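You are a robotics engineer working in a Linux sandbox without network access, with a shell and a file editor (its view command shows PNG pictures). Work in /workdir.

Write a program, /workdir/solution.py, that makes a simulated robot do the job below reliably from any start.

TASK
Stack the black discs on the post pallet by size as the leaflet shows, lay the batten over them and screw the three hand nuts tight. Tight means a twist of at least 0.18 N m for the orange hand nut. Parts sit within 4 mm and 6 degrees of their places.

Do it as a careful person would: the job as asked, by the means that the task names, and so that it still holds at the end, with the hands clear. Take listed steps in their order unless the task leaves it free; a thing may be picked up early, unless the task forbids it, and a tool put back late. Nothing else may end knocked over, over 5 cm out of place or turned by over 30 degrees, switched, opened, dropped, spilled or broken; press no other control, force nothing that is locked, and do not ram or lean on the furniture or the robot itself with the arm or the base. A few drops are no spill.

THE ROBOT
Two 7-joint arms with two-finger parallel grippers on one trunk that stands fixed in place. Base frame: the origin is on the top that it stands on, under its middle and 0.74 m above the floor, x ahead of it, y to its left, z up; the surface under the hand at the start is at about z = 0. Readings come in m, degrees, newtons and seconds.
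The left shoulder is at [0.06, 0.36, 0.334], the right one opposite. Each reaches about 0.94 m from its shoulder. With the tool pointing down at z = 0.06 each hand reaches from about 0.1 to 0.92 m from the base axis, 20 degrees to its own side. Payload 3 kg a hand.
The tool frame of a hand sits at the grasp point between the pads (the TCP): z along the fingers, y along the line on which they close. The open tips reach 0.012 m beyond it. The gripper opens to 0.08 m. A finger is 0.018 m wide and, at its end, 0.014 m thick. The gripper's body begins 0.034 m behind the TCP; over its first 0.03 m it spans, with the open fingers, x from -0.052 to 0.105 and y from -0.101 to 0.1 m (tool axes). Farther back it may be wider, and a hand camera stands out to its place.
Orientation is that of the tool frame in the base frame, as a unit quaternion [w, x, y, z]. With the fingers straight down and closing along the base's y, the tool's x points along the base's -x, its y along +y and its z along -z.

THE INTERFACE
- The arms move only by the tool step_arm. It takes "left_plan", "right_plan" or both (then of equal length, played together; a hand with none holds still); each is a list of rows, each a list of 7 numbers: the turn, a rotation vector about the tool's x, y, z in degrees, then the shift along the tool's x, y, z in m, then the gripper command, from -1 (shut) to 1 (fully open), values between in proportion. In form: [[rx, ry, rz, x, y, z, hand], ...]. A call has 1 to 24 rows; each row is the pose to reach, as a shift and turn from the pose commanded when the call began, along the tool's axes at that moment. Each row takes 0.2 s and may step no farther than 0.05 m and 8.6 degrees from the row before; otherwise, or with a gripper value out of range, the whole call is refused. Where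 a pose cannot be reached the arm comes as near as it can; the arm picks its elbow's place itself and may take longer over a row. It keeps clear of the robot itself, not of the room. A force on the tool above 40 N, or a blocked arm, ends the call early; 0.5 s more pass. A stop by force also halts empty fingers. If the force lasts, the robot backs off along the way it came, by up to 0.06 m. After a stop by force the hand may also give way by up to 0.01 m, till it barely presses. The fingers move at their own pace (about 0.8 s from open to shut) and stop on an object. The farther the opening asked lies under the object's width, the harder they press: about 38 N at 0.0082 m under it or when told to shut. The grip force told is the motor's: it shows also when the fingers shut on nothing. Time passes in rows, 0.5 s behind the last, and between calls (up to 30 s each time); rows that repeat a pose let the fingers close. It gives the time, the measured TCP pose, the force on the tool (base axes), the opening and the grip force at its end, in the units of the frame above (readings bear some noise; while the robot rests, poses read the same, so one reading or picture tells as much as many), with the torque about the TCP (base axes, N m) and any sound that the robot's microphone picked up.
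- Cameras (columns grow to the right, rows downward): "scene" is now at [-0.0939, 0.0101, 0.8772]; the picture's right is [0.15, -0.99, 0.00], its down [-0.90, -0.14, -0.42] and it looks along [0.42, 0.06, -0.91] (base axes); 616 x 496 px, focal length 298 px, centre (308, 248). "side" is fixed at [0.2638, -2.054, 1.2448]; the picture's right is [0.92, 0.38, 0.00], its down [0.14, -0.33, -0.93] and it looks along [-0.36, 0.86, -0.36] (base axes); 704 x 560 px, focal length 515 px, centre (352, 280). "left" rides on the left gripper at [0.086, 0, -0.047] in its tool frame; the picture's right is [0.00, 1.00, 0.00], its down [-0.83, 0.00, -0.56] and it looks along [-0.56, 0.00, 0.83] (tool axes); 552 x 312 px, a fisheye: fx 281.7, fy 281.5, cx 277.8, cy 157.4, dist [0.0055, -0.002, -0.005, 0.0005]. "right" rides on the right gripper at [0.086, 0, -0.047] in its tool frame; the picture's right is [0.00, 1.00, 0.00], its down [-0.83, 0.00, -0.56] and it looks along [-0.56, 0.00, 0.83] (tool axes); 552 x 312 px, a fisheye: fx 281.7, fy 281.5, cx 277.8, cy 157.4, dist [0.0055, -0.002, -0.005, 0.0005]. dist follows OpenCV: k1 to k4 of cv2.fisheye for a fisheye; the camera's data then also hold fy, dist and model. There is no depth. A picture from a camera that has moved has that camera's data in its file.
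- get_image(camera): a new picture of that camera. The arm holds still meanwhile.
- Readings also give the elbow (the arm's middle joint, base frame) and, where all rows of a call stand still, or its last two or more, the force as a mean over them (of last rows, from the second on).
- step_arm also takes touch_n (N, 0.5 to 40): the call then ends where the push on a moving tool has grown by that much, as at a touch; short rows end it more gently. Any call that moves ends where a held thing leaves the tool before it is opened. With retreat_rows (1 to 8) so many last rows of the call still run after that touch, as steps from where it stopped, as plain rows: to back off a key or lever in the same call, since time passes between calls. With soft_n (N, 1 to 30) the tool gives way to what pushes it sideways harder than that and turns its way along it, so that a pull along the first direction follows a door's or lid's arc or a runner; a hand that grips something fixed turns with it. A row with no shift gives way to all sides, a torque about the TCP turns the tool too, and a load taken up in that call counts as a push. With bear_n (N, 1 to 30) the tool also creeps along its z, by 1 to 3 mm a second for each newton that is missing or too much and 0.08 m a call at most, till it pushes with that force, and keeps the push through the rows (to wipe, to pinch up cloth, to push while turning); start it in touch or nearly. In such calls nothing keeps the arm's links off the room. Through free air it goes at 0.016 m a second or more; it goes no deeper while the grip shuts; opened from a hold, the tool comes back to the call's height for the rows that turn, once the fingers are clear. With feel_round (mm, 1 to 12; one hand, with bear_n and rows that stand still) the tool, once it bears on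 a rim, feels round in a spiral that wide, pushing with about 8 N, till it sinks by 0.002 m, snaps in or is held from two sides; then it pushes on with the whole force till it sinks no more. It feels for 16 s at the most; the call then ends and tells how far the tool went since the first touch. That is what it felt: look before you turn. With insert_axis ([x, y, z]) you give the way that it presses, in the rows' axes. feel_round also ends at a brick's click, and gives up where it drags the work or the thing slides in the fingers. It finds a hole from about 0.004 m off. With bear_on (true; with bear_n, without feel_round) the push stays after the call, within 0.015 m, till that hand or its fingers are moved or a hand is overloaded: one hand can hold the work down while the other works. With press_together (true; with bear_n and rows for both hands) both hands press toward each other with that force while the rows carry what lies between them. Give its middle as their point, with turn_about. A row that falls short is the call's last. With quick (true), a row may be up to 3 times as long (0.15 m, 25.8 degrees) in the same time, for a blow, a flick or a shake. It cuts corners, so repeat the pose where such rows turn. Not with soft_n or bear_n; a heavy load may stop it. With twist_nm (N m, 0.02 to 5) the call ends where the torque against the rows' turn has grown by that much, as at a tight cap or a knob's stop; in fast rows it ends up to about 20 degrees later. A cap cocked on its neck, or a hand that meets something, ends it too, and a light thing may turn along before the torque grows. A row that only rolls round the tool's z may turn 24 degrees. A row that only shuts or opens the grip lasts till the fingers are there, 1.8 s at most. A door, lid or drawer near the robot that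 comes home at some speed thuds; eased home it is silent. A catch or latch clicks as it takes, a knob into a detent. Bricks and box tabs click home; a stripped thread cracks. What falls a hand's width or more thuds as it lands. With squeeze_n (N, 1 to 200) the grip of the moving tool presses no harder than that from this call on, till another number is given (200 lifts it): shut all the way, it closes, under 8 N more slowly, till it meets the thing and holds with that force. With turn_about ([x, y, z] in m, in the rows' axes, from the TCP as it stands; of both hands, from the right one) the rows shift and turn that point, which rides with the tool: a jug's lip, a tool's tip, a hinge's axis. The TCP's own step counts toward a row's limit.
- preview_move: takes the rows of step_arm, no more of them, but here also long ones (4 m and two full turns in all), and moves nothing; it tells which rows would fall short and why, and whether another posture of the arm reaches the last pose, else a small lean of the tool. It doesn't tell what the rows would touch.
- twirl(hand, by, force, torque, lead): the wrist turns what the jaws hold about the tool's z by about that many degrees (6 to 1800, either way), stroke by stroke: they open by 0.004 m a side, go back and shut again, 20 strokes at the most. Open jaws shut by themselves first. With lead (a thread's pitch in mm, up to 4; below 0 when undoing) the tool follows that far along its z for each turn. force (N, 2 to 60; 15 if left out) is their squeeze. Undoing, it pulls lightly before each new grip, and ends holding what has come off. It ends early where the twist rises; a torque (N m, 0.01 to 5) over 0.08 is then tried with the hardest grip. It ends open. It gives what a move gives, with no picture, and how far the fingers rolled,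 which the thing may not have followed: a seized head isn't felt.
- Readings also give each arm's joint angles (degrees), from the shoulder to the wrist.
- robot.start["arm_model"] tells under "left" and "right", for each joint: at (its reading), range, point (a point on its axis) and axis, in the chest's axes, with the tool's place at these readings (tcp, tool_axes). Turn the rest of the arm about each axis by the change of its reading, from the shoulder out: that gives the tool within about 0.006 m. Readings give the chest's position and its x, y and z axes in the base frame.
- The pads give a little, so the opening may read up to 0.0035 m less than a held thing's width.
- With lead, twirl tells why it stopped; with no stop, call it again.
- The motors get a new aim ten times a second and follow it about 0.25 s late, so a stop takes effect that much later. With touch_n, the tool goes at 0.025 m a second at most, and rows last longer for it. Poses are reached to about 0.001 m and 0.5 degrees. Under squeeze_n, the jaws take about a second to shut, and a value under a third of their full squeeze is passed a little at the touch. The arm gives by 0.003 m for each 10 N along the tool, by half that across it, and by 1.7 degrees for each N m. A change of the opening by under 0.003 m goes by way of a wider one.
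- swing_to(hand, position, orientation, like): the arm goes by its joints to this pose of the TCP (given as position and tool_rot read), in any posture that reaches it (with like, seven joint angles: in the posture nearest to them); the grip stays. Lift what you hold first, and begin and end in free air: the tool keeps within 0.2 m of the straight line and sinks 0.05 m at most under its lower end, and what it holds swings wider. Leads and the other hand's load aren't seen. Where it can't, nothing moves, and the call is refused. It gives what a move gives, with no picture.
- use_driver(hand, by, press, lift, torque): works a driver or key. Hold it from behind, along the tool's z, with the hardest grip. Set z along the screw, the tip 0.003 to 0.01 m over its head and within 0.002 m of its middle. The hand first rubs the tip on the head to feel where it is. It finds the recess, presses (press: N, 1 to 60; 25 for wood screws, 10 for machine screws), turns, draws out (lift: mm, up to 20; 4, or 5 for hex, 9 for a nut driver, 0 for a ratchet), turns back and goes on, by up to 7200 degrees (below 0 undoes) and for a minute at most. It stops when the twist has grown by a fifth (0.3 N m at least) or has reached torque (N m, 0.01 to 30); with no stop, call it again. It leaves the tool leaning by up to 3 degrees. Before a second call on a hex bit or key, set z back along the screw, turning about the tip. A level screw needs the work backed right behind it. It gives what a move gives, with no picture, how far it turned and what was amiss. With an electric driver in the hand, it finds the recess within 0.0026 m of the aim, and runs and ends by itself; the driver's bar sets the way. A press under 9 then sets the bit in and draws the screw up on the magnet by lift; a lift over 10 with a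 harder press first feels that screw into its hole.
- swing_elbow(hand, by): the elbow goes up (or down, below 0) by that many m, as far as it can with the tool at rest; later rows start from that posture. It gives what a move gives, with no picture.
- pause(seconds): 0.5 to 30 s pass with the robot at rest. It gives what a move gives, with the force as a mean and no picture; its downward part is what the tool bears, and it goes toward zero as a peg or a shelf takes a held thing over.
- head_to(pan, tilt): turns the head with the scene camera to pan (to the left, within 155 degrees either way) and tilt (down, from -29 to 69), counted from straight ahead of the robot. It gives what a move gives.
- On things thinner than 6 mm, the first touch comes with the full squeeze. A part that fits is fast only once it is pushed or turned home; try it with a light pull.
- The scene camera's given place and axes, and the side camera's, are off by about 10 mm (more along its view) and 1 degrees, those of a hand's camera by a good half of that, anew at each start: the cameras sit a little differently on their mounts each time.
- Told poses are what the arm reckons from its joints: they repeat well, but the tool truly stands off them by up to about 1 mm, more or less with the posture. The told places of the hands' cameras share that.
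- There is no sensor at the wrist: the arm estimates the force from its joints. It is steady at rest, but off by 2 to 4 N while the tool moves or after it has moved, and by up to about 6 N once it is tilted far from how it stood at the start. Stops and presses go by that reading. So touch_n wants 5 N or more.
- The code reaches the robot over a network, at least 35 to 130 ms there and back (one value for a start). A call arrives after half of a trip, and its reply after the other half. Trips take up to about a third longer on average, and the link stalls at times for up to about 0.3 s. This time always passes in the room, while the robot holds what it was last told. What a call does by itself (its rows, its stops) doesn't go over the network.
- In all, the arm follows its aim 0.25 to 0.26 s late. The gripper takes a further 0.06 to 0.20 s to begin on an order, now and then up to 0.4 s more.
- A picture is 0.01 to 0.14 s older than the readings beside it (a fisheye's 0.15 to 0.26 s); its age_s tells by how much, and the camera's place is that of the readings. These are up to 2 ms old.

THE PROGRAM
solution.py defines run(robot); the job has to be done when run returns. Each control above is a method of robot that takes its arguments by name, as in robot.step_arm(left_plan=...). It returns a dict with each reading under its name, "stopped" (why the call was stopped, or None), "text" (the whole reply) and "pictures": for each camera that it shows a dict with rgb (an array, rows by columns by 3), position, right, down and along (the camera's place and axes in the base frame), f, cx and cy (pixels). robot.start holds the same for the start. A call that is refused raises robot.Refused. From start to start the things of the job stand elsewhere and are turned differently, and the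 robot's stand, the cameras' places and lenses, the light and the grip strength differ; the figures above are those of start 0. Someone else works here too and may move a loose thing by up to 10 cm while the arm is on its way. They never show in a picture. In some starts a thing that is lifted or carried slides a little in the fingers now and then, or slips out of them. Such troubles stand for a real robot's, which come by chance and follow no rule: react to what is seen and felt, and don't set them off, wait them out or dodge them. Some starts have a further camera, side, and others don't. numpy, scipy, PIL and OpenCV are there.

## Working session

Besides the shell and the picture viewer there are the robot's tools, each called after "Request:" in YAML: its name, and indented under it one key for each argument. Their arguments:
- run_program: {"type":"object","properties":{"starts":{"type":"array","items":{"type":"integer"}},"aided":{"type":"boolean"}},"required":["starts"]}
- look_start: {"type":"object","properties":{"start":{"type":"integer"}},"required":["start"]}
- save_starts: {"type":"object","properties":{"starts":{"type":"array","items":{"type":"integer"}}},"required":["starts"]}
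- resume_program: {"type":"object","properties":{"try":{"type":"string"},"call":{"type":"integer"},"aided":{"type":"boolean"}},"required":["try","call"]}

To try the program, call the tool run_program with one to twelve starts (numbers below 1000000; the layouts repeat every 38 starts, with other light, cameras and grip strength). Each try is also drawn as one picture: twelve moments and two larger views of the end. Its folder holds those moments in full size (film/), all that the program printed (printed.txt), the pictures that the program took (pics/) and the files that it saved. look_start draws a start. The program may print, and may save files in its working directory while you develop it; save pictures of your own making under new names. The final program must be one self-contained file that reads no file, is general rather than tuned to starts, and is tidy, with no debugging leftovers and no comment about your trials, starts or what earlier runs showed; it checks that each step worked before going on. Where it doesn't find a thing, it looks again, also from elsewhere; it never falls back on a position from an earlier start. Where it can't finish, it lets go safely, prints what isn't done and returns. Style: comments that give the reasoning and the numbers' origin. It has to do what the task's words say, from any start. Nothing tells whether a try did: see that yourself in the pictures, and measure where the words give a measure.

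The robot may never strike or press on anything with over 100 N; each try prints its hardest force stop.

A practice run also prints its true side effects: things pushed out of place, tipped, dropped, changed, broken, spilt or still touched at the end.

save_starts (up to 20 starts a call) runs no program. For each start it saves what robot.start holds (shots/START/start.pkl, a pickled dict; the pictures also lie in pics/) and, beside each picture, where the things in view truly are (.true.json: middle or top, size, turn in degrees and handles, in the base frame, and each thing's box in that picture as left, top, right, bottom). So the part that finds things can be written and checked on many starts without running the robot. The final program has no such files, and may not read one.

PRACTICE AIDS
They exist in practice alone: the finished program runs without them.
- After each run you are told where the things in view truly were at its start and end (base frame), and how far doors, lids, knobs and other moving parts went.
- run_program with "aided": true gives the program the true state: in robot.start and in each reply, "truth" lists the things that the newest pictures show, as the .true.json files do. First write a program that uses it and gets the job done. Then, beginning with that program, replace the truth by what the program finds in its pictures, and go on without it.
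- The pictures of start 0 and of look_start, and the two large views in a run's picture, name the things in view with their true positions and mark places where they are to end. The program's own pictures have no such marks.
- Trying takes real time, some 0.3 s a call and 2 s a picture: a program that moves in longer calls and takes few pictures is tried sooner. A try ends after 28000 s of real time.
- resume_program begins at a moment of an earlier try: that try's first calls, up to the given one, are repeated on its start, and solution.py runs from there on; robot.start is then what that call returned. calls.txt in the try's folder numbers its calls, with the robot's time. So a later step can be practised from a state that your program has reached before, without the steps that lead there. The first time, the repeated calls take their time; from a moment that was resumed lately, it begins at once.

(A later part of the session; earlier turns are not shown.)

Request:
run_program:
  starts: [100,101,102,103,104,105,106,107,108,109,110,111]
  aided: true

```text
start 100: the program ran to its end; ended at 1371 s after 760 calls; force stops 0; side effects: none; picture: runs/032_start100/film.png
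truly, at the start (base frame, m): post pallet middle [0.33, 0.15, 0.062], turned -90.0 degrees; large black disc middle [0.181, 0.492, 0.01], turned -135.0 degrees; large black disc middle [0.25, -0.06, 0.01], turned -24.0 degrees; large black disc middle [0.452, 0.288, 0.01], turned 83.0 degrees; medium black disc middle [0.161, -0.161, 0.008], turned -84.0 degrees; medium black disc middle [0.298, 0.346, 0.008], turned 74.0 degrees; medium black disc middle [0.501, -0.147, 0.008], turned 160.0 degrees; medium black disc middle [0.342, 0.559, 0.008], turned 114.0 degrees; small black disc middle [0.287, 0.431, 0.006], turned 60.0 degrees; small black disc middle [0.251, -0.193, 0.006], turned -35.0 degrees; small black disc middle [0.454, 0.021, 0.006], turned 125.0 degrees; small black disc middle [0.419, 0.401, 0.006], turned -91.0 degrees; small black disc middle [0.337, -0.279, 0.006], turned 32.0 degrees; clamp batten middle [0.193, 0.2, 0.006], turned -82.0 degrees; orange hand nut middle [0.224, 0.024, 0.008], turned -73.0 degrees; orange hand nut middle [0.145, -0.029, 0.008], turned 40.0 degrees
truly, at the end (base frame, m): post pallet middle [0.329, 0.151, 0.062], turned -94.0 degrees; large black disc middle [0.336, 0.246, 0.084], turned 99.0 degrees; large black disc middle [0.336, 0.246, 0.064], turned -58.0 degrees; large black disc middle [0.335, 0.246, 0.044], turned 79.0 degrees; medium black disc middle [0.329, 0.152, 0.071], turned -43.0 degrees; medium black disc middle [0.329, 0.151, 0.086], turned 175.0 degrees; medium black disc middle [0.33, 0.151, 0.041], turned -159.0 degrees; medium black disc middle [0.329, 0.151, 0.056], turned 36.0 degrees; small black disc middle [0.323, 0.056, 0.088], turned 3.0 degrees; small black disc middle [0.323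, 0.055, 0.064], turned -9.0 degrees; small black disc middle [0.323, 0.056, 0.076], turned 105.0 degrees; small black disc middle [0.323, 0.056, 0.04], turned -138.0 degrees; small black disc middle [0.323, 0.056, 0.052], turned 58.0 degrees; clamp batten middle [0.33, 0.151, 0.1], turned 86.0 degrees; orange hand nut middle [0.329, 0.151, 0.114], turned -113.0 degrees; orange hand nut middle [0.336, 0.246, 0.114], turned -147.0 degrees
put on small disc 1: it slipped from the fingers
put on small disc 5: it is no longer where it was
Done.

start 101: the program ran to its end; ended at 1248 s after 754 calls; force stops 0; side effects: none; picture: runs/032_start101/film.png
truly, at the start (base frame, m): post pallet middle [0.38, 0.15, 0.062], turned -90.0 degrees; large black disc middle [0.298, 0.569, 0.01], turned -72.0 degrees; large black disc middle [0.392, -0.052, 0.01], turned -7.0 degrees; large black disc middle [0.483, 0.399, 0.01], turned -123.0 degrees; medium black disc middle [0.246, -0.257, 0.008], turned -158.0 degrees; medium black disc middle [0.344, 0.352, 0.008], turned 156.0 degrees; medium black disc middle [0.486, -0.215, 0.008], turned -125.0 degrees; medium black disc middle [0.397, 0.59, 0.008], turned -144.0 degrees; small black disc middle [0.382, 0.507, 0.006], turned -87.0 degrees; small black disc middle [0.343, -0.195, 0.006], turned -82.0 degrees; small black disc middle [0.279, -0.091, 0.006], turned -86.0 degrees; small black disc middle [0.497, 0.528, 0.006], turned 64.0 degrees; small black disc middle [0.275, -0.344, 0.006], turned 103.0 degrees; clamp batten middle [0.124, 0.195, 0.006], turned 176.0 degrees; orange hand nut middle [0.238, 0.092, 0.008], turned 165.0 degrees; leaflet middle [0.659, 0.234, 0.133], turned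 -89.0 degrees
truly, at the end (base frame, m): post pallet middle [0.381, 0.151, 0.062], turned -90.0 degrees; large black disc middle [0.382, 0.246, 0.044], turned -147.0 degrees; large black disc middle [0.381, 0.246, 0.084], turned 7.0 degrees; large black disc middle [0.381, 0.246, 0.064], turned -168.0 degrees; medium black disc middle [0.381, 0.151, 0.071], turned -128.0 degrees; medium black disc middle [0.381, 0.151, 0.086], turned 112.0 degrees; medium black disc middle [0.382, 0.151, 0.041], turned 87.0 degrees; medium black disc middle [0.381, 0.151, 0.056], turned 155.0 degrees; small black disc middle [0.38, 0.055, 0.052], turned -147.0 degrees; small black disc middle [0.38, 0.056, 0.04], turned -52.0 degrees; small black disc middle [0.38, 0.056, 0.088], turned -42.0 degrees; small black disc middle [0.38, 0.056, 0.076], turned 4.0 degrees; small black disc middle [0.381, 0.056, 0.064], turned 147.0 degrees; clamp batten middle [0.381, 0.151, 0.1], turned -90.0 degrees; orange hand nut middle [0.381, 0.246, 0.114], turned 110.0 degrees; orange hand nut middle [0.38, 0.056, 0.114], turned 116.0 degrees
put on large disc 3: it is no longer where it was
put on medium disc 1: the left hand did not get through (stopped in row 5 (left hand): the held thing left the tool; the commanded pose is now the measured one)
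put on medium disc 1: it slipped from the fingers
put on the batten: no free way for the left hand
Done.

start 102: the program ran to its end; ended at 1320 s after 774 calls; force stops 0; side effects: none; picture: runs/032_start102/film.png
truly, at the start (base frame, m): post pallet middle [0.302, -0.084, 0.062], turned -91.0 degrees; large black disc middle [0.375, -0.301, 0.01], turned 71.0 degrees; large black disc middle [0.366, 0.153, 0.01], turned 108.0 degrees; medium black disc middle [0.174, -0.381, 0.008], turned -174.0 degrees; medium black disc middle [0.27, 0.149, 0.008], turned -45.0 degrees; medium black disc middle [0.354, -0.422, 0.008], turned 150.0 degrees; medium black disc middle [0.316, 0.4, 0.008], turned 151.0 degrees; small black disc middle [0.209, 0.234, 0.006], turned 125.0 degrees; small black disc middle [0.28, -0.502, 0.006], turned -177.0 degrees; small black disc middle [0.448, -0.435, 0.006], turned 77.0 degrees; small black disc middle [0.389, 0.281, 0.006], turned 71.0 degrees; small black disc middle [0.261, -0.639, 0.006], turned -115.0 degrees; clamp batten middle [0.156, -0.072, 0.006], turned -77.0 degrees; orange hand nut middle [0.184, -0.233, 0.008], turned 75.0 degrees; orange hand nut middle [0.288, -0.291, 0.008], turned 50.0 degrees; leaflet middle [0.546, -0.135, 0.133], turned -87.0 degrees
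truly, at the end (base frame, m): post pallet middle [0.304, -0.083, 0.062], turned -93.0 degrees; large black disc middle [0.31, 0.012, 0.084], turned 110.0 degrees; large black disc middle [0.31, 0.012, 0.064], turned 98.0 degrees; large black disc middle [0.31, 0.012, 0.044], turned 75.0 degrees; medium black disc middle [0.305, -0.083, 0.086], turned -110.0 degrees; medium black disc middle [0.305, -0.083, 0.041], turned -93.0 degrees; medium black disc middle [0.305, -0.083, 0.056], turned -150.0 degrees; medium black disc middle [0.305, -0.082, 0.071], turned 86.0 degrees; small black disc middle [0.299, -0.177, 0.088], turned 98.0 degrees; small black disc middle [0.298, -0.178, 0.052], turned -128.0 degrees; small black disc middle [0.299, -0.177, 0.064], turned 99.0 degrees; small black disc middle [0.299, -0.178, 0.04], turned 22.0 degrees; small black disc middle [0.299, -0.177, 0.076], turned -42.0 degrees; clamp batten middle [0.304, -0.083, 0.1], turned 87.0 degrees; orange hand nut middle [0.304, -0.083, 0.114], turned 148.0 degrees; orange hand nut middle [0.309, 0.012, 0.114], turned -100.0 degrees
put on large disc 3: it is no longer where it was
Done.

start 103: the program ran to its end; ended at 918 s after 537 calls; force stops 0; side effects: none; picture: runs/032_start103/film.png
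truly, at the start (base frame, m): post pallet middle [0.38, 0.1, 0.062], turned -90.0 degrees; large black disc middle [0.258, 0.475, 0.01], turned -124.0 degrees; large black disc middle [0.4, -0.126, 0.01], turned -89.0 degrees; large black disc middle [0.5, 0.267, 0.01], turned 93.0 degrees; medium black disc middle [0.176, -0.255, 0.008], turned -94.0 degrees; medium black disc middle [0.381, 0.332, 0.008], turned -114.0 degrees; medium black disc middle [0.519, -0.194, 0.008], turned 87.0 degrees; medium black disc middle [0.45, 0.585, 0.008], turned 64.0 degrees; small black disc middle [0.494, 0.473, 0.006], turned -170.0 degrees; small black disc middle [0.301, -0.188, 0.006], turned 156.0 degrees; small black disc middle [0.516, -0.077, 0.006], turned 31.0 degrees; small black disc middle [0.398, 0.415, 0.006], turned -51.0 degrees; small black disc middle [0.415, -0.34, 0.006], turned -91.0 degrees; clamp batten middle [0.124, 0.136, 0.006], turned 98.0 degrees; orange hand nut middle [0.244, -0.061, 0.008], turned 90.0 degrees; orange hand nut middle [0.24, -0.126, 0.008], turned 7.0 degrees
truly, at the end (base frame, m): post pallet middle [0.38, 0.1, 0.062], turned -90.0 degrees; large black disc middle [0.381, 0.195, 0.084], turned 166.0 degrees; large black disc middle [0.38, 0.195, 0.064], turned -45.0 degrees; large black disc middle [0.38, 0.196, 0.044], turned 63.0 degrees; medium black disc middle [0.176, -0.255, 0.008], turned -94.0 degrees; medium black disc middle [0.38, 0.1, 0.072], turned -159.0 degrees; medium black disc middle [0.381, 0.1, 0.042], turned 103.0 degrees; medium black disc middle [0.381, 0.101, 0.057], turned -48.0 degrees; small black disc middle [0.494, 0.473, 0.006], turned -170.0 degrees; small black disc middle [0.301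, -0.188, 0.006], turned 156.0 degrees; small black disc middle [0.516, -0.077, 0.006], turned 31.0 degrees; small black disc middle [0.398, 0.415, 0.006], turned -51.0 degrees; small black disc middle [0.415, -0.34, 0.006], turned -91.0 degrees; clamp batten middle [0.124, 0.136, 0.006], turned 98.0 degrees; orange hand nut middle [0.244, -0.061, 0.008], turned 90.0 degrees; orange hand nut middle [0.24, -0.126, 0.008], turned 7.0 degrees
put on medium disc 2: it has slid in the fingers
put on medium disc 4: the left hand did not get through (None)
put on medium disc 4: the left hand did not get through (None)
put on medium disc 4: the left hand did not get through (None)
put on medium disc 4: the left hand did not get through (None)
put on medium disc 4: the fingers met something on their way down
put on medium disc 4: the left hand did not get through (None)
put on medium disc 4: the left hand did not get through (None)
Not done: put on medium disc 4, and the 15 steps after it.

start 104: the program ran to its end; ended at 1012 s after 576 calls; force stops 0; side effects: none; picture: runs/032_start104/film.png
truly, at the start (base frame, m): post pallet middle [0.391, 0.132, 0.062], turned -84.0 degrees; large black disc middle [0.293, 0.527, 0.01], turned 75.0 degrees; large black disc middle [0.338, -0.094, 0.01], turned 133.0 degrees; large black disc middle [0.506, 0.353, 0.01], turned 173.0 degrees; medium black disc middle [0.128, -0.142, 0.008], turned 155.0 degrees; medium black disc middle [0.317, 0.359, 0.008], turned 98.0 degrees; medium black disc middle [0.608, -0.217, 0.008], turned 137.0 degrees; small black disc middle [0.386, 0.502, 0.006], turned 144.0 degrees; small black disc middle [0.388, -0.205, 0.006], turned 8.0 degrees; small black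 disc middle [0.468, -0.107, 0.006], turned -125.0 degrees; small black disc middle [0.41, 0.416, 0.006], turned -24.0 degrees; small black disc middle [0.229, -0.291, 0.006], turned 8.0 degrees; clamp batten middle [0.227, 0.235, 0.006], turned -93.0 degrees; orange hand nut middle [0.203, 0.053, 0.008], turned 81.0 degrees; leaflet middle [0.672, 0.222, 0.133], turned -91.0 degrees
truly, at the end (base frame, m): post pallet middle [0.382, 0.13, 0.062], turned -86.0 degrees; large black disc middle [0.377, 0.225, 0.084], turned 11.0 degrees; large black disc middle [0.375, 0.226, 0.064], turned -178.0 degrees; large black disc middle [0.376, 0.225, 0.044], turned 147.0 degrees; medium black disc middle [0.383, 0.131, 0.041], turned -156.0 degrees; medium black disc middle [0.383, 0.13, 0.086], turned -109.0 degrees; medium black disc middle [0.383, 0.131, 0.071], turned 171.0 degrees; medium black disc middle [0.383, 0.13, 0.056], turned 78.0 degrees; small black disc middle [0.389, 0.036, 0.064], turned 87.0 degrees; small black disc middle [0.389, 0.035, 0.052], turned 42.0 degrees; small black disc middle [0.389, 0.036, 0.04], turned -106.0 degrees; small black disc middle [0.389, 0.035, 0.076], turned -66.0 degrees; small black disc middle [0.389, 0.036, 0.088], turned 132.0 degrees; clamp batten middle [0.382, 0.131, 0.1], turned 94.0 degrees; orange hand nut middle [0.388, 0.036, 0.114], turned 155.0 degrees; orange hand nut middle [0.376, 0.225, 0.114], turned 29.0 degrees
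Done.

start 105: the program ran to its end; ended at 1110 s after 645 calls; force stops 0; side effects: none; picture: runs/032_start105/film.png
truly, at the start (base frame, m): post pallet middle [0.385, 0.091, 0.062], turned -90.0 degrees; large black disc middle [0.196, 0.449, 0.01], turned 62.0 degrees; large black disc middle [0.397, -0.145, 0.01], turned 107.0 degrees; large black disc middle [0.618, 0.375, 0.01], turned -130.0 degrees; medium black disc middle [0.275, -0.292, 0.008], turned -131.0 degrees; medium black disc middle [0.436, 0.332, 0.008], turned -118.0 degrees; medium black disc middle [0.496, -0.174, 0.008], turned 35.0 degrees; medium black disc middle [0.427, 0.615, 0.008], turned -176.0 degrees; small black disc middle [0.344, 0.434, 0.006], turned -160.0 degrees; small black disc middle [0.395, -0.24, 0.006], turned -112.0 degrees; small black disc middle [0.5, -0.05, 0.006], turned 40.0 degrees; small black disc middle [0.521, 0.473, 0.006], turned 36.0 degrees; small black disc middle [0.405, -0.313, 0.006], turned -67.0 degrees; clamp batten middle [0.267, 0.143, 0.006], turned -88.0 degrees; orange hand nut middle [0.297, -0.167, 0.008], turned 58.0 degrees; leaflet middle [0.652, 0.101, 0.133], turned -87.0 degrees
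truly, at the end (base frame, m): post pallet middle [0.384, 0.098, 0.062], turned -92.0 degrees; large black disc middle [0.388, 0.193, 0.084], turned 9.0 degrees; large black disc middle [0.388, 0.193, 0.044], turned 134.0 degrees; large black disc middle [0.388, 0.193, 0.064], turned -72.0 degrees; medium black disc middle [0.384, 0.097, 0.056], turned -104.0 degrees; medium black disc middle [0.384, 0.098, 0.086], turned -150.0 degrees; medium black disc middle [0.384, 0.098, 0.071], turned 46.0 degrees; medium black disc middle [0.385, 0.098, 0.041], turned 106.0 degrees; small black disc middle [0.38, 0.004, 0.088], turned 149.0 degrees; small black disc middle [0.381, 0.003, 0.064], turned -100.0 degrees; small black disc middle [0.381, 0.003, 0.076], turned 22.0 degrees; small black disc middle [0.381, 0.003, 0.04], turned -26.0 degrees; small black disc middle [0.381, 0.003, 0.052], turned -40.0 degrees; clamp batten middle [0.384, 0.097, 0.1], turned 88.0 degrees; orange hand nut middle [0.388, 0.192, 0.114], turned 62.0 degrees; orange hand nut middle [0.384, 0.098, 0.114], turned 43.0 degrees
put on large disc 3: it is no longer where it was
Done.

start 106: the program ran to its end; ended at 1127 s after 680 calls; force stops 0; side effects: none; picture: runs/032_start106/film.png
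truly, at the start (base frame, m): post pallet middle [0.425, 0.02, 0.062], turned 81.0 degrees; large black disc middle [0.442, 0.243, 0.01], turned -120.0 degrees; medium black disc middle [0.299, -0.241, 0.008], turned -145.0 degrees; medium black disc middle [0.594, -0.344, 0.008], turned -61.0 degrees; medium black disc middle [0.387, 0.431, 0.008], turned 48.0 degrees; small black disc middle [0.429, 0.352, 0.006], turned 146.0 degrees; small black disc middle [0.505, -0.313, 0.006], turned -42.0 degrees; small black disc middle [0.478, -0.227, 0.006], turned -132.0 degrees; small black disc middle [0.547, 0.361, 0.006], turned -154.0 degrees; small black disc middle [0.34, -0.379, 0.006], turned 32.0 degrees; clamp batten middle [0.156, 0.143, 0.006], turned -166.0 degrees; orange hand nut middle [0.295, -0.174, 0.008], turned -178.0 degrees; leaflet middle [0.645, 0.025, 0.133], turned -89.0 degrees
truly, at the end (base frame, m): post pallet middle [0.424, 0.021, 0.062], turned 81.0 degrees; clamp batten middle [0.424, 0.022, 0.1], turned -99.0 degrees; orange hand nut middle [0.102, 0.236, 0.008], turned -157.0 degrees
put on the nut on the small post: the fingers met something on their way down
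put on the nut on the small post: the fingers met something on their way down
put on the nut on the small post: the fingers met something on their way down
put on the nut on the small post: the fingers met something on their way down
put on the nut on the small post: the fingers met something on their way down
put on the nut on the small post: the left hand did not get through (None)
put on the nut on the small post: the left hand did not get through (None)
clear the hands: the left hand did not get through (None)
clear the hands: the left hand did not get through (None)
clear the hands: the left hand did not get through (None)
clear the hands: the left hand did not get through (None)
clear the hands: the left hand did not get through (None)
clear the hands: the left hand did not get through (None)
clear the hands: the left hand did not get through (None)
Not done: put on the nut on the small post, and the 6 steps after it.

start 107: the program ran to its end; ended at 1704 s after 1026 calls; force stops 0; side effects: none; picture: runs/032_start107/film.png
truly, at the start (base frame, m): post pallet middle [0.413, 0.233, 0.062], turned -99.0 degrees; large black disc middle [0.366, -0.019, 0.01], turned -121.0 degrees; large black disc middle [0.495, 0.471, 0.01], turned 15.0 degrees; medium black disc middle [0.398, 0.486, 0.008], turned 9.0 degrees; medium black disc middle [0.415, -0.204, 0.008], turned -30.0 degrees; medium black disc middle [0.553, 0.644, 0.008], turned 97.0 degrees; small black disc middle [0.353, 0.596, 0.006], turned 161.0 degrees; small black disc middle [0.378, -0.125, 0.006], turned -135.0 degrees; small black disc middle [0.493, -0.044, 0.006], turned 158.0 degrees; small black disc middle [0.48, 0.563, 0.006], turned -116.0 degrees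; clamp batten middle [0.165, 0.174, 0.006], turned -144.0 degrees; orange hand nut middle [0.269, 0.367, 0.008], turned 157.0 degrees; leaflet middle [0.649, 0.217, 0.133], turned -89.0 degrees
truly, at the end (base frame, m): post pallet middle [0.413, 0.233, 0.062], turned -100.0 degrees; large black disc middle [0.431, 0.326, 0.084], turned -58.0 degrees; large black disc middle [0.43, 0.326, 0.064], turned -114.0 degrees; large black disc middle [0.431, 0.326, 0.044], turned -25.0 degrees; medium black disc middle [0.414, 0.232, 0.086], turned -91.0 degrees; medium black disc middle [0.414, 0.232, 0.041], turned -31.0 degrees; medium black disc middle [0.414, 0.232, 0.071], turned -18.0 degrees; medium black disc middle [0.414, 0.232, 0.056], turned 42.0 degrees; small black disc middle [0.397, 0.139, 0.064], turned 104.0 degrees; small black disc middle [0.397, 0.139, 0.088], turned 162.0 degrees; small black disc middle [0.397, 0.139, 0.04], turned -1.0 degrees; small black disc middle [0.396, 0.138, 0.076], turned -147.0 degrees; small black disc middle [0.397, 0.138, 0.052], turned 118.0 degrees; clamp batten middle [0.414, 0.233, 0.1], turned 80.0 degrees; orange hand nut middle [0.43, 0.326, 0.114], turned -98.0 degrees; orange hand nut middle [0.413, 0.233, 0.114], turned 74.0 degrees
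put on large disc 1: it has slid in the fingers
put on medium disc 2: it has slid in the fingers
put on medium disc 3: it has slid in the fingers
put on medium disc 3: it has slid in the fingers
put on medium disc 4: it has slid in the fingers
put on small disc 1: the left hand did not get through (stopped (left hand): the held thing left the tool; the commanded pose is now the measured one)
put on small disc 1: it slipped from the fingers
put on small disc 2: it has slid in the fingers
put on small disc 2: the left hand did not come free
put on small disc 4: it has slid in the fingers
Done.

start 108: the program ran to its end; ended at 1107 s after 649 calls; force stops 0; side effects: none; picture: runs/032_start108/film.png
truly, at the start (base frame, m): post pallet middle [0.405, -0.108, 0.062], turned -85.0 degrees; large black disc middle [0.1, 0.21, 0.01], turned 102.0 degrees; large black disc middle [0.38, -0.338, 0.01], turned 127.0 degrees; large black disc middle [0.484, 0.128, 0.01], turned -97.0 degrees; medium black disc middle [0.211, -0.36, 0.008], turned 114.0 degrees; medium black disc middle [0.321, 0.167, 0.008], turned -146.0 degrees; medium black disc middle [0.578, -0.462, 0.008], turned -7.0 degrees; medium black disc middle [0.442, 0.315, 0.008], turned -163.0 degrees; small black disc middle [0.312, 0.275, 0.006], turned 29.0 degrees; small black disc middle [0.344, -0.44, 0.006], turned -57.0 degrees; small black disc middle [0.518, -0.392, 0.006], turned -19.0 degrees; small black disc middle [0.617, 0.178, 0.006], turned 23.0 degrees; small black disc middle [0.482, -0.492, 0.006], turned 82.0 degrees; clamp batten middle [0.23, -0.031, 0.006], turned -82.0 degrees; orange hand nut middle [0.213, -0.2, 0.008], turned -89.0 degrees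; orange hand nut middle [0.245, -0.26, 0.008], turned 169.0 degrees
truly, at the end (base frame, m): post pallet middle [0.404, -0.108, 0.062], turned -86.0 degrees; large black disc middle [0.398, -0.013, 0.084], turned 50.0 degrees; large black disc middle [0.398, -0.013, 0.064], turned 176.0 degrees; large black disc middle [0.397, -0.013, 0.044], turned -123.0 degrees; medium black disc middle [0.405, -0.108, 0.086], turned 162.0 degrees; medium black disc middle [0.405, -0.107, 0.041], turned -172.0 degrees; medium black disc middle [0.404, -0.107, 0.056], turned 43.0 degrees; medium black disc middle [0.405, -0.108, 0.071], turned -168.0 degrees; small black disc middle [0.412, -0.203, 0.052], turned -11.0 degrees; small black disc middle [0.411, -0.202, 0.088], turned -4.0 degrees; small black disc middle [0.412, -0.203, 0.064], turned -14.0 degrees; small black disc middle [0.412, -0.203, 0.076], turned 87.0 degrees; small black disc middle [0.412, -0.203, 0.04], turned 131.0 degrees; clamp batten middle [0.404, -0.107, 0.1], turned -86.0 degrees; orange hand nut middle [0.404, -0.108, 0.114], turned -113.0 degrees; orange hand nut middle [0.397, -0.013, 0.114], turned 143.0 degrees
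put on medium disc 3: it is no longer where it was
Done.

start 109: the program ran to its end; ended at 814 s after 495 calls; force stops 0; side effects: none; picture: runs/032_start109/film.png
truly, at the start (base frame, m): post pallet middle [0.367, 0.035, 0.062], turned -91.0 degrees; large black disc middle [0.01, 0.187, 0.01], turned -149.0 degrees; large black disc middle [0.323, -0.173, 0.01], turned 120.0 degrees; large black disc middle [0.408, 0.27, 0.01], turned 42.0 degrees; medium black disc middle [0.152, -0.268, 0.008], turned -117.0 degrees; medium black disc middle [0.306, 0.252, 0.008], turned 128.0 degrees; medium black disc middle [0.528, -0.205, 0.008], turned 136.0 degrees; medium black disc middle [0.281, 0.454, 0.008], turned 154.0 degrees; small black disc middle [0.258, 0.384, 0.006], turned 95.0 degrees; small black disc middle [0.233, -0.263, 0.006], turned -154.0 degrees; small black disc middle [0.426, -0.263, 0.006], turned 4.0 degrees; small black disc middle [0.506, 0.415, 0.006], turned -134.0 degrees; small black disc middle [0.25, -0.409, 0.006], turned 113.0 degrees; clamp batten middle [0.201, 0.063, 0.006], turned -116.0 degrees; orange hand nut middle [0.143, -0.107, 0.008], turned 21.0 degrees; orange hand nut middle [0.247, -0.173, 0.008], turned -3.0 degrees
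truly, at the end (base frame, m): post pallet middle [0.367, 0.035, 0.062], turned -91.0 degrees; large black disc middle [0.37, 0.13, 0.084], turned -8.0 degrees; large black disc middle [0.37, 0.131, 0.064], turned 178.0 degrees; large black disc middle [0.37, 0.13, 0.044], turned 11.0 degrees; medium black disc middle [0.152, -0.268, 0.008], turned -117.0 degrees; medium black disc middle [0.367, 0.036, 0.042], turned 156.0 degrees; medium black disc middle [0.475, -0.136, 0.008], turned 124.0 degrees; medium black disc middle [0.281, 0.454, 0.008], turned 154.0 degrees; small black disc middle [0.258, 0.384, 0.006], turned 95.0 degrees; small black disc middle [0.233, -0.263, 0.006], turned -154.0 degrees; small black disc middle [0.426, -0.263, 0.006], turned 4.0 degrees; small black disc middle [0.506, 0.415, 0.006], turned -134.0 degrees; small black disc middle [0.25, -0.409, 0.006], turned 113.0 degrees; clamp batten middle [0.201, 0.063, 0.006], turned -116.0 degrees; orange hand nut middle [0.143, -0.107, 0.008], turned 21.0 degrees; orange hand nut middle [0.247, -0.173, 0.008], turned -3.0 degrees
put on medium disc 2: it slipped from the fingers
put on medium disc 2: it slipped from the fingers
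put on medium disc 2: it is no longer where it was
put on medium disc 2: the fingers met something on their way down
put on medium disc 2: the fingers met something on their way down
put on medium disc 2: the fingers met something on their way down
put on medium disc 2: the fingers met something on their way down
Not done: put on medium disc 2, and the 17 steps after it.

start 110: the program ran to its end; ended at 1260 s after 736 calls; force stops 0; side effects: none; picture: runs/032_start110/film.png
truly, at the start (base frame, m): post pallet middle [0.38, 0.2, 0.062], turned -90.0 degrees; large black disc middle [0.178, 0.483, 0.01], turned 104.0 degrees; large black disc middle [0.339, -0.006, 0.01], turned -5.0 degrees; large black disc middle [0.503, 0.443, 0.01], turned 128.0 degrees; medium black disc middle [0.139, -0.091, 0.008], turned 66.0 degrees; medium black disc middle [0.378, 0.44, 0.008], turned -54.0 degrees; medium black disc middle [0.557, -0.186, 0.008], turned -145.0 degrees; medium black disc middle [0.435, 0.676, 0.008], turned -165.0 degrees; small black disc middle [0.289, 0.552, 0.006], turned 130.0 degrees; small black disc middle [0.424, -0.146, 0.006], turned -58.0 degrees; small black disc middle [0.421, -0.05, 0.006], turned -82.0 degrees; small black disc middle [0.508, 0.529, 0.006], turned 177.0 degrees; small black disc middle [0.378, -0.32, 0.006], turned 163.0 degrees; clamp batten middle [0.25, 0.172, 0.006], turned 97.0 degrees; orange hand nut middle [0.237, 0.006, 0.008], turned -125.0 degrees; orange hand nut middle [0.32, -0.099, 0.008], turned 136.0 degrees
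truly, at the end (base frame, m): post pallet middle [0.38, 0.2, 0.062], turned -92.0 degrees; large black disc middle [0.383, 0.295, 0.084], turned 29.0 degrees; large black disc middle [0.383, 0.295, 0.064], turned 53.0 degrees; large black disc middle [0.383, 0.295, 0.044], turned 67.0 degrees; medium black disc middle [0.38, 0.2, 0.086], turned 139.0 degrees; medium black disc middle [0.38, 0.2, 0.041], turned -105.0 degrees; medium black disc middle [0.38, 0.2, 0.056], turned -177.0 degrees; medium black disc middle [0.38, 0.199, 0.071], turned 133.0 degrees; small black disc middle [0.378, 0.105, 0.088], turned 56.0 degrees; small black disc middle [0.377, 0.105, 0.04], turned -30.0 degrees; small black disc middle [0.378, 0.106, 0.052], turned -69.0 degrees; small black disc middle [0.378, 0.105, 0.076], turned -145.0 degrees; small black disc middle [0.377, 0.105, 0.064], turned -138.0 degrees; clamp batten middle [0.38, 0.201, 0.1], turned 89.0 degrees; orange hand nut middle [0.38, 0.2, 0.114], turned -170.0 degrees; orange hand nut middle [0.383, 0.295, 0.114], turned 108.0 degrees
put on medium disc 2: the left hand did not get through (stopped (left hand): the held thing left the tool; the commanded pose is now the measured one)
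put on small disc 1: the left hand did not get through (stopped in row 8 (left hand): the held thing left the tool; the commanded pose is now the measured one)
put on small disc 4: it has slid in the fingers
Done.

start 111: the program ran to its end; ended at 1510 s after 860 calls; force stops 0; side effects: none; picture: runs/032_start111/film.png
truly, at the start (base frame, m): post pallet middle [0.362, 0.005, 0.062], turned -91.0 degrees; large black disc middle [0.401, -0.203, 0.01], turned 89.0 degrees; large black disc middle [0.496, 0.08, 0.01], turned 41.0 degrees; medium black disc middle [0.282, -0.266, 0.008], turned -38.0 degrees; medium black disc middle [0.461, 0.207, 0.008], turned -97.0 degrees; medium black disc middle [0.443, -0.306, 0.008], turned -25.0 degrees; medium black disc middle [0.364, 0.441, 0.008], turned -126.0 degrees; small black disc middle [0.397, 0.353, 0.006], turned 26.0 degrees; small black disc middle [0.365, -0.297, 0.006], turned 172.0 degrees; small black disc middle [0.537, -0.202, 0.006], turned -128.0 degrees; small black disc middle [0.541, 0.337, 0.006], turned 111.0 degrees; small black disc middle [0.503, -0.396, 0.006], turned 160.0 degrees; clamp batten middle [0.154, 0.03, 0.006], turned 70.0 degrees; orange hand nut middle [0.251, -0.12, 0.008], turned 146.0 degrees; orange hand nut middle [0.284, -0.195, 0.008], turned -119.0 degrees; leaflet middle [0.663, 0.058, 0.133], turned -87.0 degrees
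truly, at the end (base frame, m): post pallet middle [0.363, 0.007, 0.062], turned -92.0 degrees; large black disc middle [0.367, 0.102, 0.084], turned 64.0 degrees; large black disc middle [0.367, 0.102, 0.064], turned 177.0 degrees; large black disc middle [0.367, 0.102, 0.044], turned 24.0 degrees; medium black disc middle [0.363, 0.007, 0.056], turned 5.0 degrees; medium black disc middle [0.363, 0.007, 0.041], turned -115.0 degrees; medium black disc middle [0.363, 0.007, 0.071], turned -34.0 degrees; medium black disc middle [0.363, 0.007, 0.086], turned 161.0 degrees; small black disc middle [0.359, -0.088, 0.064], turned -20.0 degrees; small black disc middle [0.36, -0.088, 0.052], turned -175.0 degrees; small black disc middle [0.359, -0.087, 0.04], turned -128.0 degrees; small black disc middle [0.359, -0.089, 0.076], turned 34.0 degrees; small black disc middle [0.359, -0.089, 0.088], turned -138.0 degrees; clamp batten middle [0.362, 0.005, 0.1], turned 88.0 degrees; orange hand nut middle [0.363, 0.007, 0.114], turned 87.0 degrees; orange hand nut middle [0.366, 0.101, 0.114], turned -172.0 degrees
put on medium disc 3: it is no longer where it was
put on medium disc 4: the left hand did not get through (stopped in row 5 (left hand): the held thing left the tool; the commanded pose is now the measured one)
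put on the nut on the small post: the right hand did not get through (None)
put on the nut on the small post: the fingers met something on their way down
put on the nut on the small post: the right hand did not get through (None)
put on the nut on the small post: the fingers met something on their way down
put on the nut on the small post: the right hand did not get through (None)
Done.
```

```bash
cd /workdir; grep -v locate runs/032_start103/out.txt | tail -32 | cut -c1-170; n=$(grep -n "PRINT put on medium disc 4" runs/032_start103/log.txt | head -1 | cut -d: -f1); sed -n "$((n-22)),$((n+8))p" runs/032_start103/log.txt | cut -c1-230
```

```text
312 483 PRINT put on medium disc 4: the left hand did not get through (None)
317 516   shows medium disc 4 False 
345 561 missing [0, 0, 0, 0, 0] []
345 561 strays [0, 0, 0, 0, 0] []
345 561 pick left medium [ 0.1768 -0.2545] [  0.63 -79.24   0.02 -85.76   0.  ] final 
354 561   seen nut d[0.6 1.1] sw1.3 like1.00 view1.00 w 0.0699 F 0.2
354 561 PRINT put on medium disc 4: the left hand did not get through (None)
367 613   shows medium disc 4 False 
396 661 missing [0, 0, 0, 0, 0] []
396 661 strays [0, 0, 0, 0, 0] []
396 661 pick left medium [ 0.1763 -0.2551] [  0.63 -79.3    0.02 -85.7    0.  ] final 
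399 661   seen nut d[0.5 0.1] sw1.7 like1.00 view1.00 w 0.0699 F 0.0
399 661 PRINT put on medium disc 4: the left hand did not get through (None)
404 675   shows medium disc 4 False 
432 720 missing [0, 0, 0, 0, 0] []
432 720 strays [0, 0, 0, 0, 0] []
432 720 pick left medium [ 0.1768 -0.2546] [  0.63 -79.24   0.02 -85.76   0.  ] final 
444 746   seen medium d[ 0.1 -0.9] sw-0.4 like0.99 view1.00 w 0.0699 F 0.0
444 746 PRINT put on medium disc 4: the fingers met something on their way down
457 776   shows medium disc 4 False 
486 822 missing [0, 0, 0, 0, 0] []
486 822 strays [0, 0, 0, 0, 0] []
486 822 pick left medium [ 0.1762 -0.2545] [  0.63 -79.29   0.02 -85.71   0.  ] final 
489 822   seen nut d[0.2 0.4] sw1.8 like1.00 view1.00 w 0.0699 F 0.0
489 822 PRINT put on medium disc 4: the left hand did not get through (None)
494 836   shows medium disc 4 False 
522 880 missing [0, 0, 0, 0, 0] []
522 880 strays [0, 0, 0, 0, 0] []
522 880 pick left medium [ 0.1768 -0.255 ] [  0.63 -79.24   0.02 -85.76   0.  ] final 
531 880   seen nut d[0.8 1.1] sw1.3 like1.00 view1.00 w 0.0699 F 0.0
531 880 PRINT put on medium disc 4: the left hand did not get through (None)
537 880 PRINT Not done: put on medium disc 4, and the 15 steps after it.
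[2.8] 254 399.0 step_arm r {'right_plan': 8, 'touch_n': 7} [0.379  0.0997 0.1343] F [-0.6, 0.3, -0.6] w 0.0486 [ 56  19   0 125   0  36  55]  
[4.6] 255 401.9 step_arm r {'right_plan': 11, 'touch_n': 7} [0.3789 0.0999 0.0928] F [-0.3, -0.4, 0.6] w 0.0486 [ 56  24   0 125   0  31  55]  
[1.7] 256 402.9 step_arm r {'right_plan': 1} [0.3788 0.0998 0.0928] F [-0.2, -0.4, 1.0] w 0.0627 [ 56  24   0 125   0  31  55]  
[1.4] 257 404.3 step_arm r {'right_plan': 4} [0.379  0.0998 0.1902] F [0.4, 0.0, 0.2] w 0.0627 [ 55  13   0 124   0  43  55]  
[0.8] 258 405.4 pause r {'seconds': 0.5} [0.3788 0.0999 0.1899] F [0.5, 0.2, 0.6] w 0.0627 [ 55  13   0 124   0  43  55]  
[3.3] 259 get_image r
   #   locate r 0.97 shift [-0.3  0.2] 0.1 yaw -89.9
   #   shows medium disc 3 True 
   # pick left medium [ 0.1764 -0.2548] [  0.63 -79.28   0.02 -85.72   0.  ] final 
[2.2] 260 407.8 step_arm r {'right_plan': 5} [ 0.2997 -0.0151  0.1902] F [0.5, 0.7, -0.2] w 0.0627 [ 54  -8   1 152   0  36  55]  
[2.5] 261 410.3 swing_to r {} [ 0.4767 -0.4126  0.2655] F [-0.8, -0.7, -0.5] w 0.0627 [ -7 -17   0 148   0  49  37]  
[2.9] 262 413.0 swing_to r {} [ 0.1851 -0.7609  0.3443] F [-0.5, 0.2, 0.3] w 0.0627 [-72 -23   0 140   0  62  18]  
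[2.7] 263 415.4 swing_to r {} [-0.237  -0.6565  0.4198] F [-0.7, -0.2, 0.5] w 0.0627 [-131  -25   -4  132   -2   74    1]  
[1.2] 264 417.3 step_arm r {'right_plan': 6} [-0.3903 -0.8093  0.4202] F [-0.1, 0.0, 0.2] w 0.0627 [-128   14   -8   87    2   79   -1]  
[1.9] 265 419.9 step_arm l {'left_plan': 6} [-0.237   0.6564  0.4204] F [-2.1, 0.8, 2.4] w 0.0699 [-130  -25   -4  131   -2   74    2]  
[2.1] 266 422.6 swing_to l {} [0.2407 0.7392 0.3348] F [-2.4, 1.6, 1.9] w 0.0699 [-65 -22   0 141   0  61 -28]  
[3.0] 267 425.5 swing_to l {} [0.4749 0.2959 0.2456] F [-2.5, 1.4, -0.3] w 0.0699 [  9 -15   0 149   0  46 -57]  
[2.7] 268 428.2 swing_to l {} [ 0.1381 -0.0528  0.1601] F [-0.8, 1.6, 0.9] w 0.0699 [ 72  -3   8 153   1  30 -86]  
[2.7] 269 430.6 step_arm l {'left_plan': 10} [ 0.1758 -0.2548  0.1069] F [-1.9, -0.2, 2.2] w 0.0699 [ 78  31   2 110  -2  38 -85]  
   # left hand out of reach, approached as far as the arm can: row 9 (row 9: the arm would meet the robot's body; short by 0.031 m and 0.0 degrees) | left joints allow a turn about the tool's z of: [10.0, 0.0] [-0.04, -0.12, -0.1]
[0.9] 270 431.7 pause r {'seconds': 0.5} [-0.3894 -0.8092  0.4201] F [-0.1, -0.9, 0.3] w 0.0627 [-128   14   -8   88    2   78   -1]  
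   #   seen medium d[0. 0.] sw-1.1 like0.93 view0.75 w 0.0699 F 0.0
   # PRINT put on medium disc 4: the left hand did not get through (None)
[1.0] 271 432.9 step_arm l {'left_plan': 3} [ 0.1762 -0.2545  0.1891] F [-1.9, 0.8, 0.0] w 0.0699 [ 76  23   3 110  -2  48 -85]  
[2.1] 272 435.3 swing_to l {} [ 0.3252 -0.0854  0.1902] F [-2.0, -0.3, 1.1] w 0.0699 [ 60   7   0 133   0  40 -23]  
[2.1] 273 437.5 swing_to l {} [0.3788 0.0999 0.1898] F [-1.9, 1.6, -0.6] w 0.0699 [ 40  -9  -1 153   0  36  40]  
[0.8] 274 438.6 pause r {'seconds': 0.5} [-0.3894 -0.8092  0.4201] F [0.3, -0.9, -0.3] w 0.0627 [-128   14   -8   88    2   78   -1]  
[1.7] 275 get_image l
   #   locate l 0.98 shift [ 1.6 -1. ] -0.1 yaw -89.9
   #   shows medium disc 4 False 
[3.1] 276 443.0 swing_to l {} [0.3799 0.5    0.4203] F [-0.3, -0.3, -0.8] w 0.0699 [-10 -43  -1 148 -27  72 -93]  
```

```bash
cd /workdir && grep -v locate runs/032_start106/out.txt | grep -A200 "pick.*nut" | tail -48 | cut -c1-170; n=$(grep -n "PRINT put on the nut on the small" runs/032_start106/log.txt | head -1 | cut -d: -f1); sed -n "$((n-14)),$((n+6))p" runs/032_start106/log.txt | cut -c1-260
```

```text
387 637 pick left nut [ 0.2954 -0.1747] [   0.58  -66.24    0.02 -113.76    0.  ] final 
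403 662   seen nut d[ 0.4 -0.1] sw0.1 like0.88 view1.00 w 0.03 F 20.6
407 672   slide -0.3 nut d[-1.6  0. ] sw0.3 like0.88 view0.56
414 681   shows the nut on the large post True nut d[ 1.2 -0.4] sw0.4 like0.85 view0.86
414 681 pick left nut [ 0.1495 -0.2501] [  0.62 -81.66   0.02 -68.34 -25.  ] shift 
422 687   seen nut d[-0.1  0.4] sw-0.0 like0.89 view1.00 w 0.0293 F 19.5
429 687 pick left nut [ 0.3999 -0.2987] [   0.74  -62.7     0.02 -147.3     0.  ] final 
438 711   seen nut d[ 0.2 -1.3] sw0.0 like0.86 view1.00 w 0.03 F 19.8
443 723   slide 0.3 nut d[-0.5 -0.6] sw-0.3 like0.84 view0.69
450 732   shows the nut on the medium post True nut d[ 1.1 -0.6] sw-0.0 like0.92 view0.89
450 732 pick left nut [0.1018 0.2357] [  0.13 -70.8    0.02  40.8   45.  ] shift 
457 742   seen nut d[0.1 0.9] sw0.5 like0.92 view1.00 w 0.051 F 0.1
457 742 PRINT put on the nut on the small post: the fingers met something on their way down
463 756   shows the nut on the small post False nut d[12.3 -8. ] sw2.1 like0.16 view0.81
491 804 missing [0, 0, 0, 0, 0] []
491 804 strays [0, 0, 0, 0, 0] []
491 804 pick left nut [0.1015 0.2353] [  0.13 -70.99   0.02  40.99  45.  ] shift 
503 827   seen nut d[0.4 1. ] sw0.6 like0.94 view1.00 w 0.051 F 0.1
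503 827 PRINT put on the nut on the small post: the fingers met something on their way down
509 842   shows the nut on the small post False nut d[13.7 -5.1] sw2.9 like0.17 view0.88
537 887 missing [0, 0, 0, 0, 0] []
537 887 strays [0, 0, 0, 0, 0] []
537 887 pick left nut [0.1018 0.2362] [  0.13 -70.75   0.02  40.75  45.  ] shift 
549 909   seen nut d[0.2 0.1] sw0.5 like0.93 view1.00 w 0.051 F 0.0
549 909 PRINT put on the nut on the small post: the fingers met something on their way down
562 940   shows the nut on the small post False nut d[-0.  -0.1] sw0.0 like0.00 view0.85
591 985 missing [0, 0, 0, 0, 0] []
591 985 strays [0, 0, 0, 0, 0] []
591 985 pick left nut [0.1026 0.2353] [  0.13 -70.55   0.02  40.55  45.  ] shift 
598 993   seen nut d[-0.7  1.3] sw0.5 like0.97 view1.00 w 0.051 F 0.1
598 993 PRINT put on the nut on the small post: the fingers met something on their way down
604 1008   shows the nut on the small post False nut d[15.7 -1.7] sw3.9 like0.29 view0.94
632 1051 missing [0, 0, 0, 0, 0] []
632 1051 strays [0, 0, 0, 0, 0] []
632 1051 pick left nut [0.1024 0.2354] [  0.13 -70.6    0.02  40.6   45.  ] shift 
644 1076   seen nut d[-0.4  0.9] sw0.5 like0.90 view1.00 w 0.051 F 0.1
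644 1076 PRINT put on the nut on the small post: the fingers met something on their way down
648 1076 PRINT put on the nut on the small post: the left hand did not get through (None)
652 1076 PRINT put on the nut on the small post: the left hand did not get through (None)
656 1076 PRINT clear the hands: the left hand did not get through (None)
660 1076 PRINT clear the hands: the left hand did not get through (None)
664 1076 PRINT clear the hands: the left hand did not get through (None)
668 1076 PRINT clear the hands: the left hand did not get through (None)
672 1076 PRINT clear the hands: the left hand did not get through (None)
676 1076 PRINT clear the hands: the left hand did not get through (None)
680 1076 PRINT clear the hands: the left hand did not get through (None)
680 1076 PRINT Not done: put on the nut on the small post, and the 6 steps after it.
[1.0] 449 732.0 pause r {'seconds': 0.5} [-0.3897 -0.8102  0.4203] F [-0.8, 0.5, -1.4] w 0.0475 [-128   14   -8   88    2   79   -1]  
[1.9] 450 get_image l
   #   locate l 0.97 shift [-0.7  0.2] 0.2 yaw 80.7
   #   shows the nut on the medium post True nut d[ 1.1 -0.6] sw-0.0 like0.92 view0.89
   # pick left nut [0.1018 0.2357] [  0.13 -70.8    0.02  40.8   45.  ] shift 
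[5.9] 451 738.0 swing_to l {} [0.2108 0.0832 0.1599] F [0.4, -0.9, -2.1] w 0.043 [ 49   4   3 143  16  76  13]  
[2.1] 452 740.5 step_arm l {'left_plan': 9} [0.1401 0.2139 0.0603] F [0.7, -2.9, -1.1] w 0.051 [ 48   6   2 168  18  51   3]  
[1.6] 453 741.6 pause r {'seconds': 0.5} [-0.3897 -0.8102  0.4203] F [0.5, -0.2, -1.2] w 0.0475 [-128   14   -8   88    2   79   -1]  
[2.5] 454 get_image l
[0.9] 455 742.8 step_arm l {'left_plan': 2} [0.119  0.2273 0.0356] F [0.6, -1.9, 0.3] w 0.051 [ 49  11   4 170  22  44   1]  
[1.8] 456 744.7 step_arm l {'left_plan': 7, 'touch_n': 7} [0.1084 0.2325 0.0236] F [0.9, -1.5, -0.8] w 0.051 [ 49  14   5 170  25  41  -1]  
   # left hand out of reach, approached as far as the arm can: row 6 (row 6: the arm would meet the robot's body; short by 0.005 m and 0.0 degrees) | left joints allow a turn about the tool's z of: [0.0, -10.0] [0.2, -0.03, 0.08]
[1.1] 457 745.8 pause r {'seconds': 0.5} [-0.3897 -0.8102  0.4203] F [0.2, 0.8, -0.7] w 0.0475 [-128   14   -8   88    2   79   -1]  
   #   seen nut d[0.1 0.9] sw0.5 like0.92 view1.00 w 0.051 F 0.1
   # PRINT put on the nut on the small post: the fingers met something on their way down
[1.0] 458 746.7 step_arm l {'left_plan': 2} [0.1085 0.2328 0.0311] F [0.1, -0.3, -1.7] w 0.051 [ 49  12   5 171  24  42   0]  
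   # left hand out of reach, approached as far as the arm can: row 1 (row 1: the arm would meet the robot's body; short by 0.012 m and 0.0 degrees) | left joints allow a turn about the tool's z of: [0.0, 0.0] [0.22, 0.12, 0.13]
[0.9] 459 747.8 pause r {'seconds': 0.5} [-0.3898 -0.8102  0.4203] F [0.3, 0.5, 0.6] w 0.0475 [-128   14   -8   88    2   79   -1]  
[2.1] 460 750.3 step_arm l {'left_plan': 9} [0.173  0.0661 0.1608] F [0.8, -1.8, -2.0] w 0.051 [ 52   3   6 145  20  75  16]  
[4.4] 461 755.2 swing_to l {} [0.439  0.1148 0.19  ] F [-0.5, -0.8, -1.4] w 0.051 [  37   -3   -4  146    0   37 -156]  
[1.0] 462 756.3 pause r {'seconds': 0.5} [-0.3896 -0.8102  0.4203] F [-0.3, 1.7, 0.2] w 0.0475 [-128   14   -8   88    2   79   -1]  
```

```bash
cd /workdir && grep -v locate runs/032_start109/out.txt | tail -52 | cut -c1-170; n=$(grep -n "PRINT put on medium disc 2: the fingers" runs/032_start109/log.txt | head -1 | cut -d: -f1); sed -n "$((n-12)),$((n+3))p" runs/032_start109/log.txt | cut -c1-260
```

```text
107 182   slide -0.1 large d[1.  0.2] sw-0.0 like1.00 view0.39
114 192   shows large disc 2 True 
114 192 pick left large [0.0104 0.1867] [   0.18 -105.98    0.02   45.98   30.  ] shift 
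121 198   seen large d[-0.4  1.3] sw-0.3 like1.00 view1.00 w 0.0597 F 36.0
129 198 pick left large [0.3999 0.2509] [  0.36 -17.79   0.02 -42.21   0.  ] final 
138 229   seen large d[0.4 0.5] sw-0.5 like1.00 view1.00 w 0.0593 F 35.5
142 240   slide -0.2 large d[1.1 0.2] sw-0.1 like1.00 view0.39
152 252   shows large disc 3 True 
152 252 pick right medium [0.3063 0.2522] [ 0.66 68.09  0.02 98.09  0.  ] final 
166 276   seen medium d[-0.9  0.6] sw-0.6 like0.99 view1.00 w 0.0486 F 35.7
170 285   slide 0.2 medium d[0.9 0.4] sw0.0 like1.00 view0.38
178 296   shows medium disc 1 True 
178 296 pick right medium [ 0.5287 -0.2048] [  0.49  18.32   0.02 -11.68   0.  ] final 
187 303   seen medium d[-1.2 -0.6] sw-0.6 like1.00 view1.00 w 0.0376 F 0.0
187 303 PRINT put on medium disc 2: it slipped from the fingers
194 317   shows medium disc 2 False 
224 362 missing [0, 0, 0, 0, 0] []
224 362 strays [0, 0, 0, 0, 0] []
224 362 pick right medium [ 0.5296 -0.2077] [  0.49  17.97   0.02 -12.03   0.  ] final 
238 383   seen medium d[-0.7  0.3] sw-0.6 like1.00 view1.00 w 0.038 F 0.1
238 383 PRINT put on medium disc 2: it slipped from the fingers
245 397   shows medium disc 2 False 
275 443 missing [0, 0, 0, 0, 0] []
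275 443 strays [0, 0, 0, 0, 0] []
275 443 pick right medium [ 0.5309 -0.2073] [  0.5   17.96   0.02 -72.04   0.  ] final 
285 465   seen medium d[0. 0.] sw0.0 like0.00 view1.00 w 0.0699 F 0.1
285 465 PRINT put on medium disc 2: it is no longer where it was
296 486   shows medium disc 2 False 
326 532 missing [0, 0, 0, 0, 0] []
326 532 strays [0, 0, 0, 0, 0] []
326 532 pick left medium [ 0.475  -0.1357] [  0.65 -50.06   0.02  65.06   0.  ] final 
340 557   seen medium d[0.3 0.7] sw-0.4 like0.94 view1.00 w 0.0703 F 0.1
340 557 PRINT put on medium disc 2: the fingers met something on their way down
345 566   shows medium disc 2 False 
375 610 missing [0, 0, 0, 0, 0] []
375 610 strays [0, 0, 0, 0, 0] []
375 610 pick left medium [ 0.4748 -0.1356] [  0.65 -50.07   0.02  65.07   0.  ] final 
389 636   seen medium d[0.6 0.5] sw-0.4 like0.90 view1.00 w 0.0703 F 0.0
389 636 PRINT put on medium disc 2: the fingers met something on their way down
402 664   shows medium disc 2 False 
432 710 missing [0, 0, 0, 0, 0] []
432 710 strays [0, 0, 0, 0, 0] []
432 710 pick left medium [ 0.475  -0.1356] [  0.65 -50.06   0.02  65.06   0.  ] final 
438 716   seen medium d[0.5 0.7] sw-0.4 like0.96 view1.00 w 0.0703 F 0.1
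438 716 PRINT put on medium disc 2: the fingers met something on their way down
444 725   shows medium disc 2 False 
474 771 missing [0, 0, 0, 0, 0] []
474 771 strays [0, 0, 0, 0, 0] []
474 771 pick left medium [ 0.475  -0.1362] [  0.65 -50.09   0.02  65.09   0.  ] final 
488 797   seen medium d[0.2 1.2] sw-0.4 like0.97 view1.00 w 0.0703 F 0.1
488 797 PRINT put on medium disc 2: the fingers met something on their way down
495 797 PRINT Not done: put on medium disc 2, and the 17 steps after it.
[2.3] 330 541.4 swing_to r {} [-0.2371 -0.6569  0.4206] F [-0.2, -0.1, 0.8] w 0.0699 [-131  -25   -3  131   -1   74    1]  
[1.5] 331 543.1 step_arm r {'right_plan': 6} [-0.3899 -0.8105  0.4198] F [0.7, 1.6, 0.5] w 0.0699 [-129   14   -7   87    2   79   -1]  
[2.5] 332 545.8 step_arm l {'left_plan': 6} [-0.2376  0.6571  0.4199] F [-1.2, 0.2, -1.0] w 0.0703 [-130  -25   -4  131   -2   74    2]  
[2.0] 333 548.2 swing_to l {} [0.1876 0.7605 0.3323] F [-1.2, 1.8, -0.7] w 0.0703 [-73 -22   0 142   0  60  22]  
[2.3] 334 550.8 swing_to l {} [0.4766 0.4085 0.2404] F [1.0, 0.5, -2.0] w 0.0703 [ -7 -14   1 149   0  45  45]  
[2.1] 335 553.3 swing_to l {} [0.3294 0.0381 0.1601] F [-0.1, 0.7, 0.1] w 0.0703 [ 44  -3   6 152   1  31  65]  
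[2.5] 336 556.1 step_arm l {'left_plan': 11} [ 0.4747 -0.1354  0.0594] F [0.1, -1.7, 0.1] w 0.0703 [ 49  39   1 104  -1  36  66]  
[1.7] 337 557.1 pause r {'seconds': 0.5} [-0.3898 -0.8104  0.4198] F [0.7, 0.6, -0.4] w 0.0699 [-128   14   -7   88    2   79   -1]  
[2.7] 338 get_image l
[0.8] 339 558.0 step_arm l {'left_plan': 1} [ 0.4751 -0.1352  0.0358] F [0.5, 0.3, -1.2] w 0.0703 [ 49  42   1 103  -1  34  66]  
[2.7] 340 559.7 step_arm l {'left_plan': 5, 'touch_n': 7} [ 0.4743 -0.1359  0.0248] F [-1.5, -0.8, -0.9] w 0.0703 [ 49  44   1 103  -1  34  66] stopped in row 5 (left hand): the force on the tool changed by as much as was asked; the commanded pose now lies on 
   #   seen medium d[0.3 0.7] sw-0.4 like0.94 view1.00 w 0.0703 F 0.1
   # PRINT put on medium disc 2: the fingers met something on their way down
[2.2] 341 561.4 step_arm l {'left_plan': 2} [ 0.4751 -0.1347  0.0616] F [-0.1, -1.3, -1.5] w 0.0703 [ 49  39   1 104  -1  37  66]  
[1.5] 342 562.8 step_arm l {'left_plan': 4} [ 0.4748 -0.1349  0.1595] F [-0.1, -1.8, -1.0] w 0.0703 [ 48  28   2 105  -1  46  66]  
[1.7] 343 564.8 swing_to l {} [0.3679 0.0355 0.1899] F [1.6, -1.3, -0.2] w 0.0703 [ 43  -4   3 147   0  37  45]  
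```

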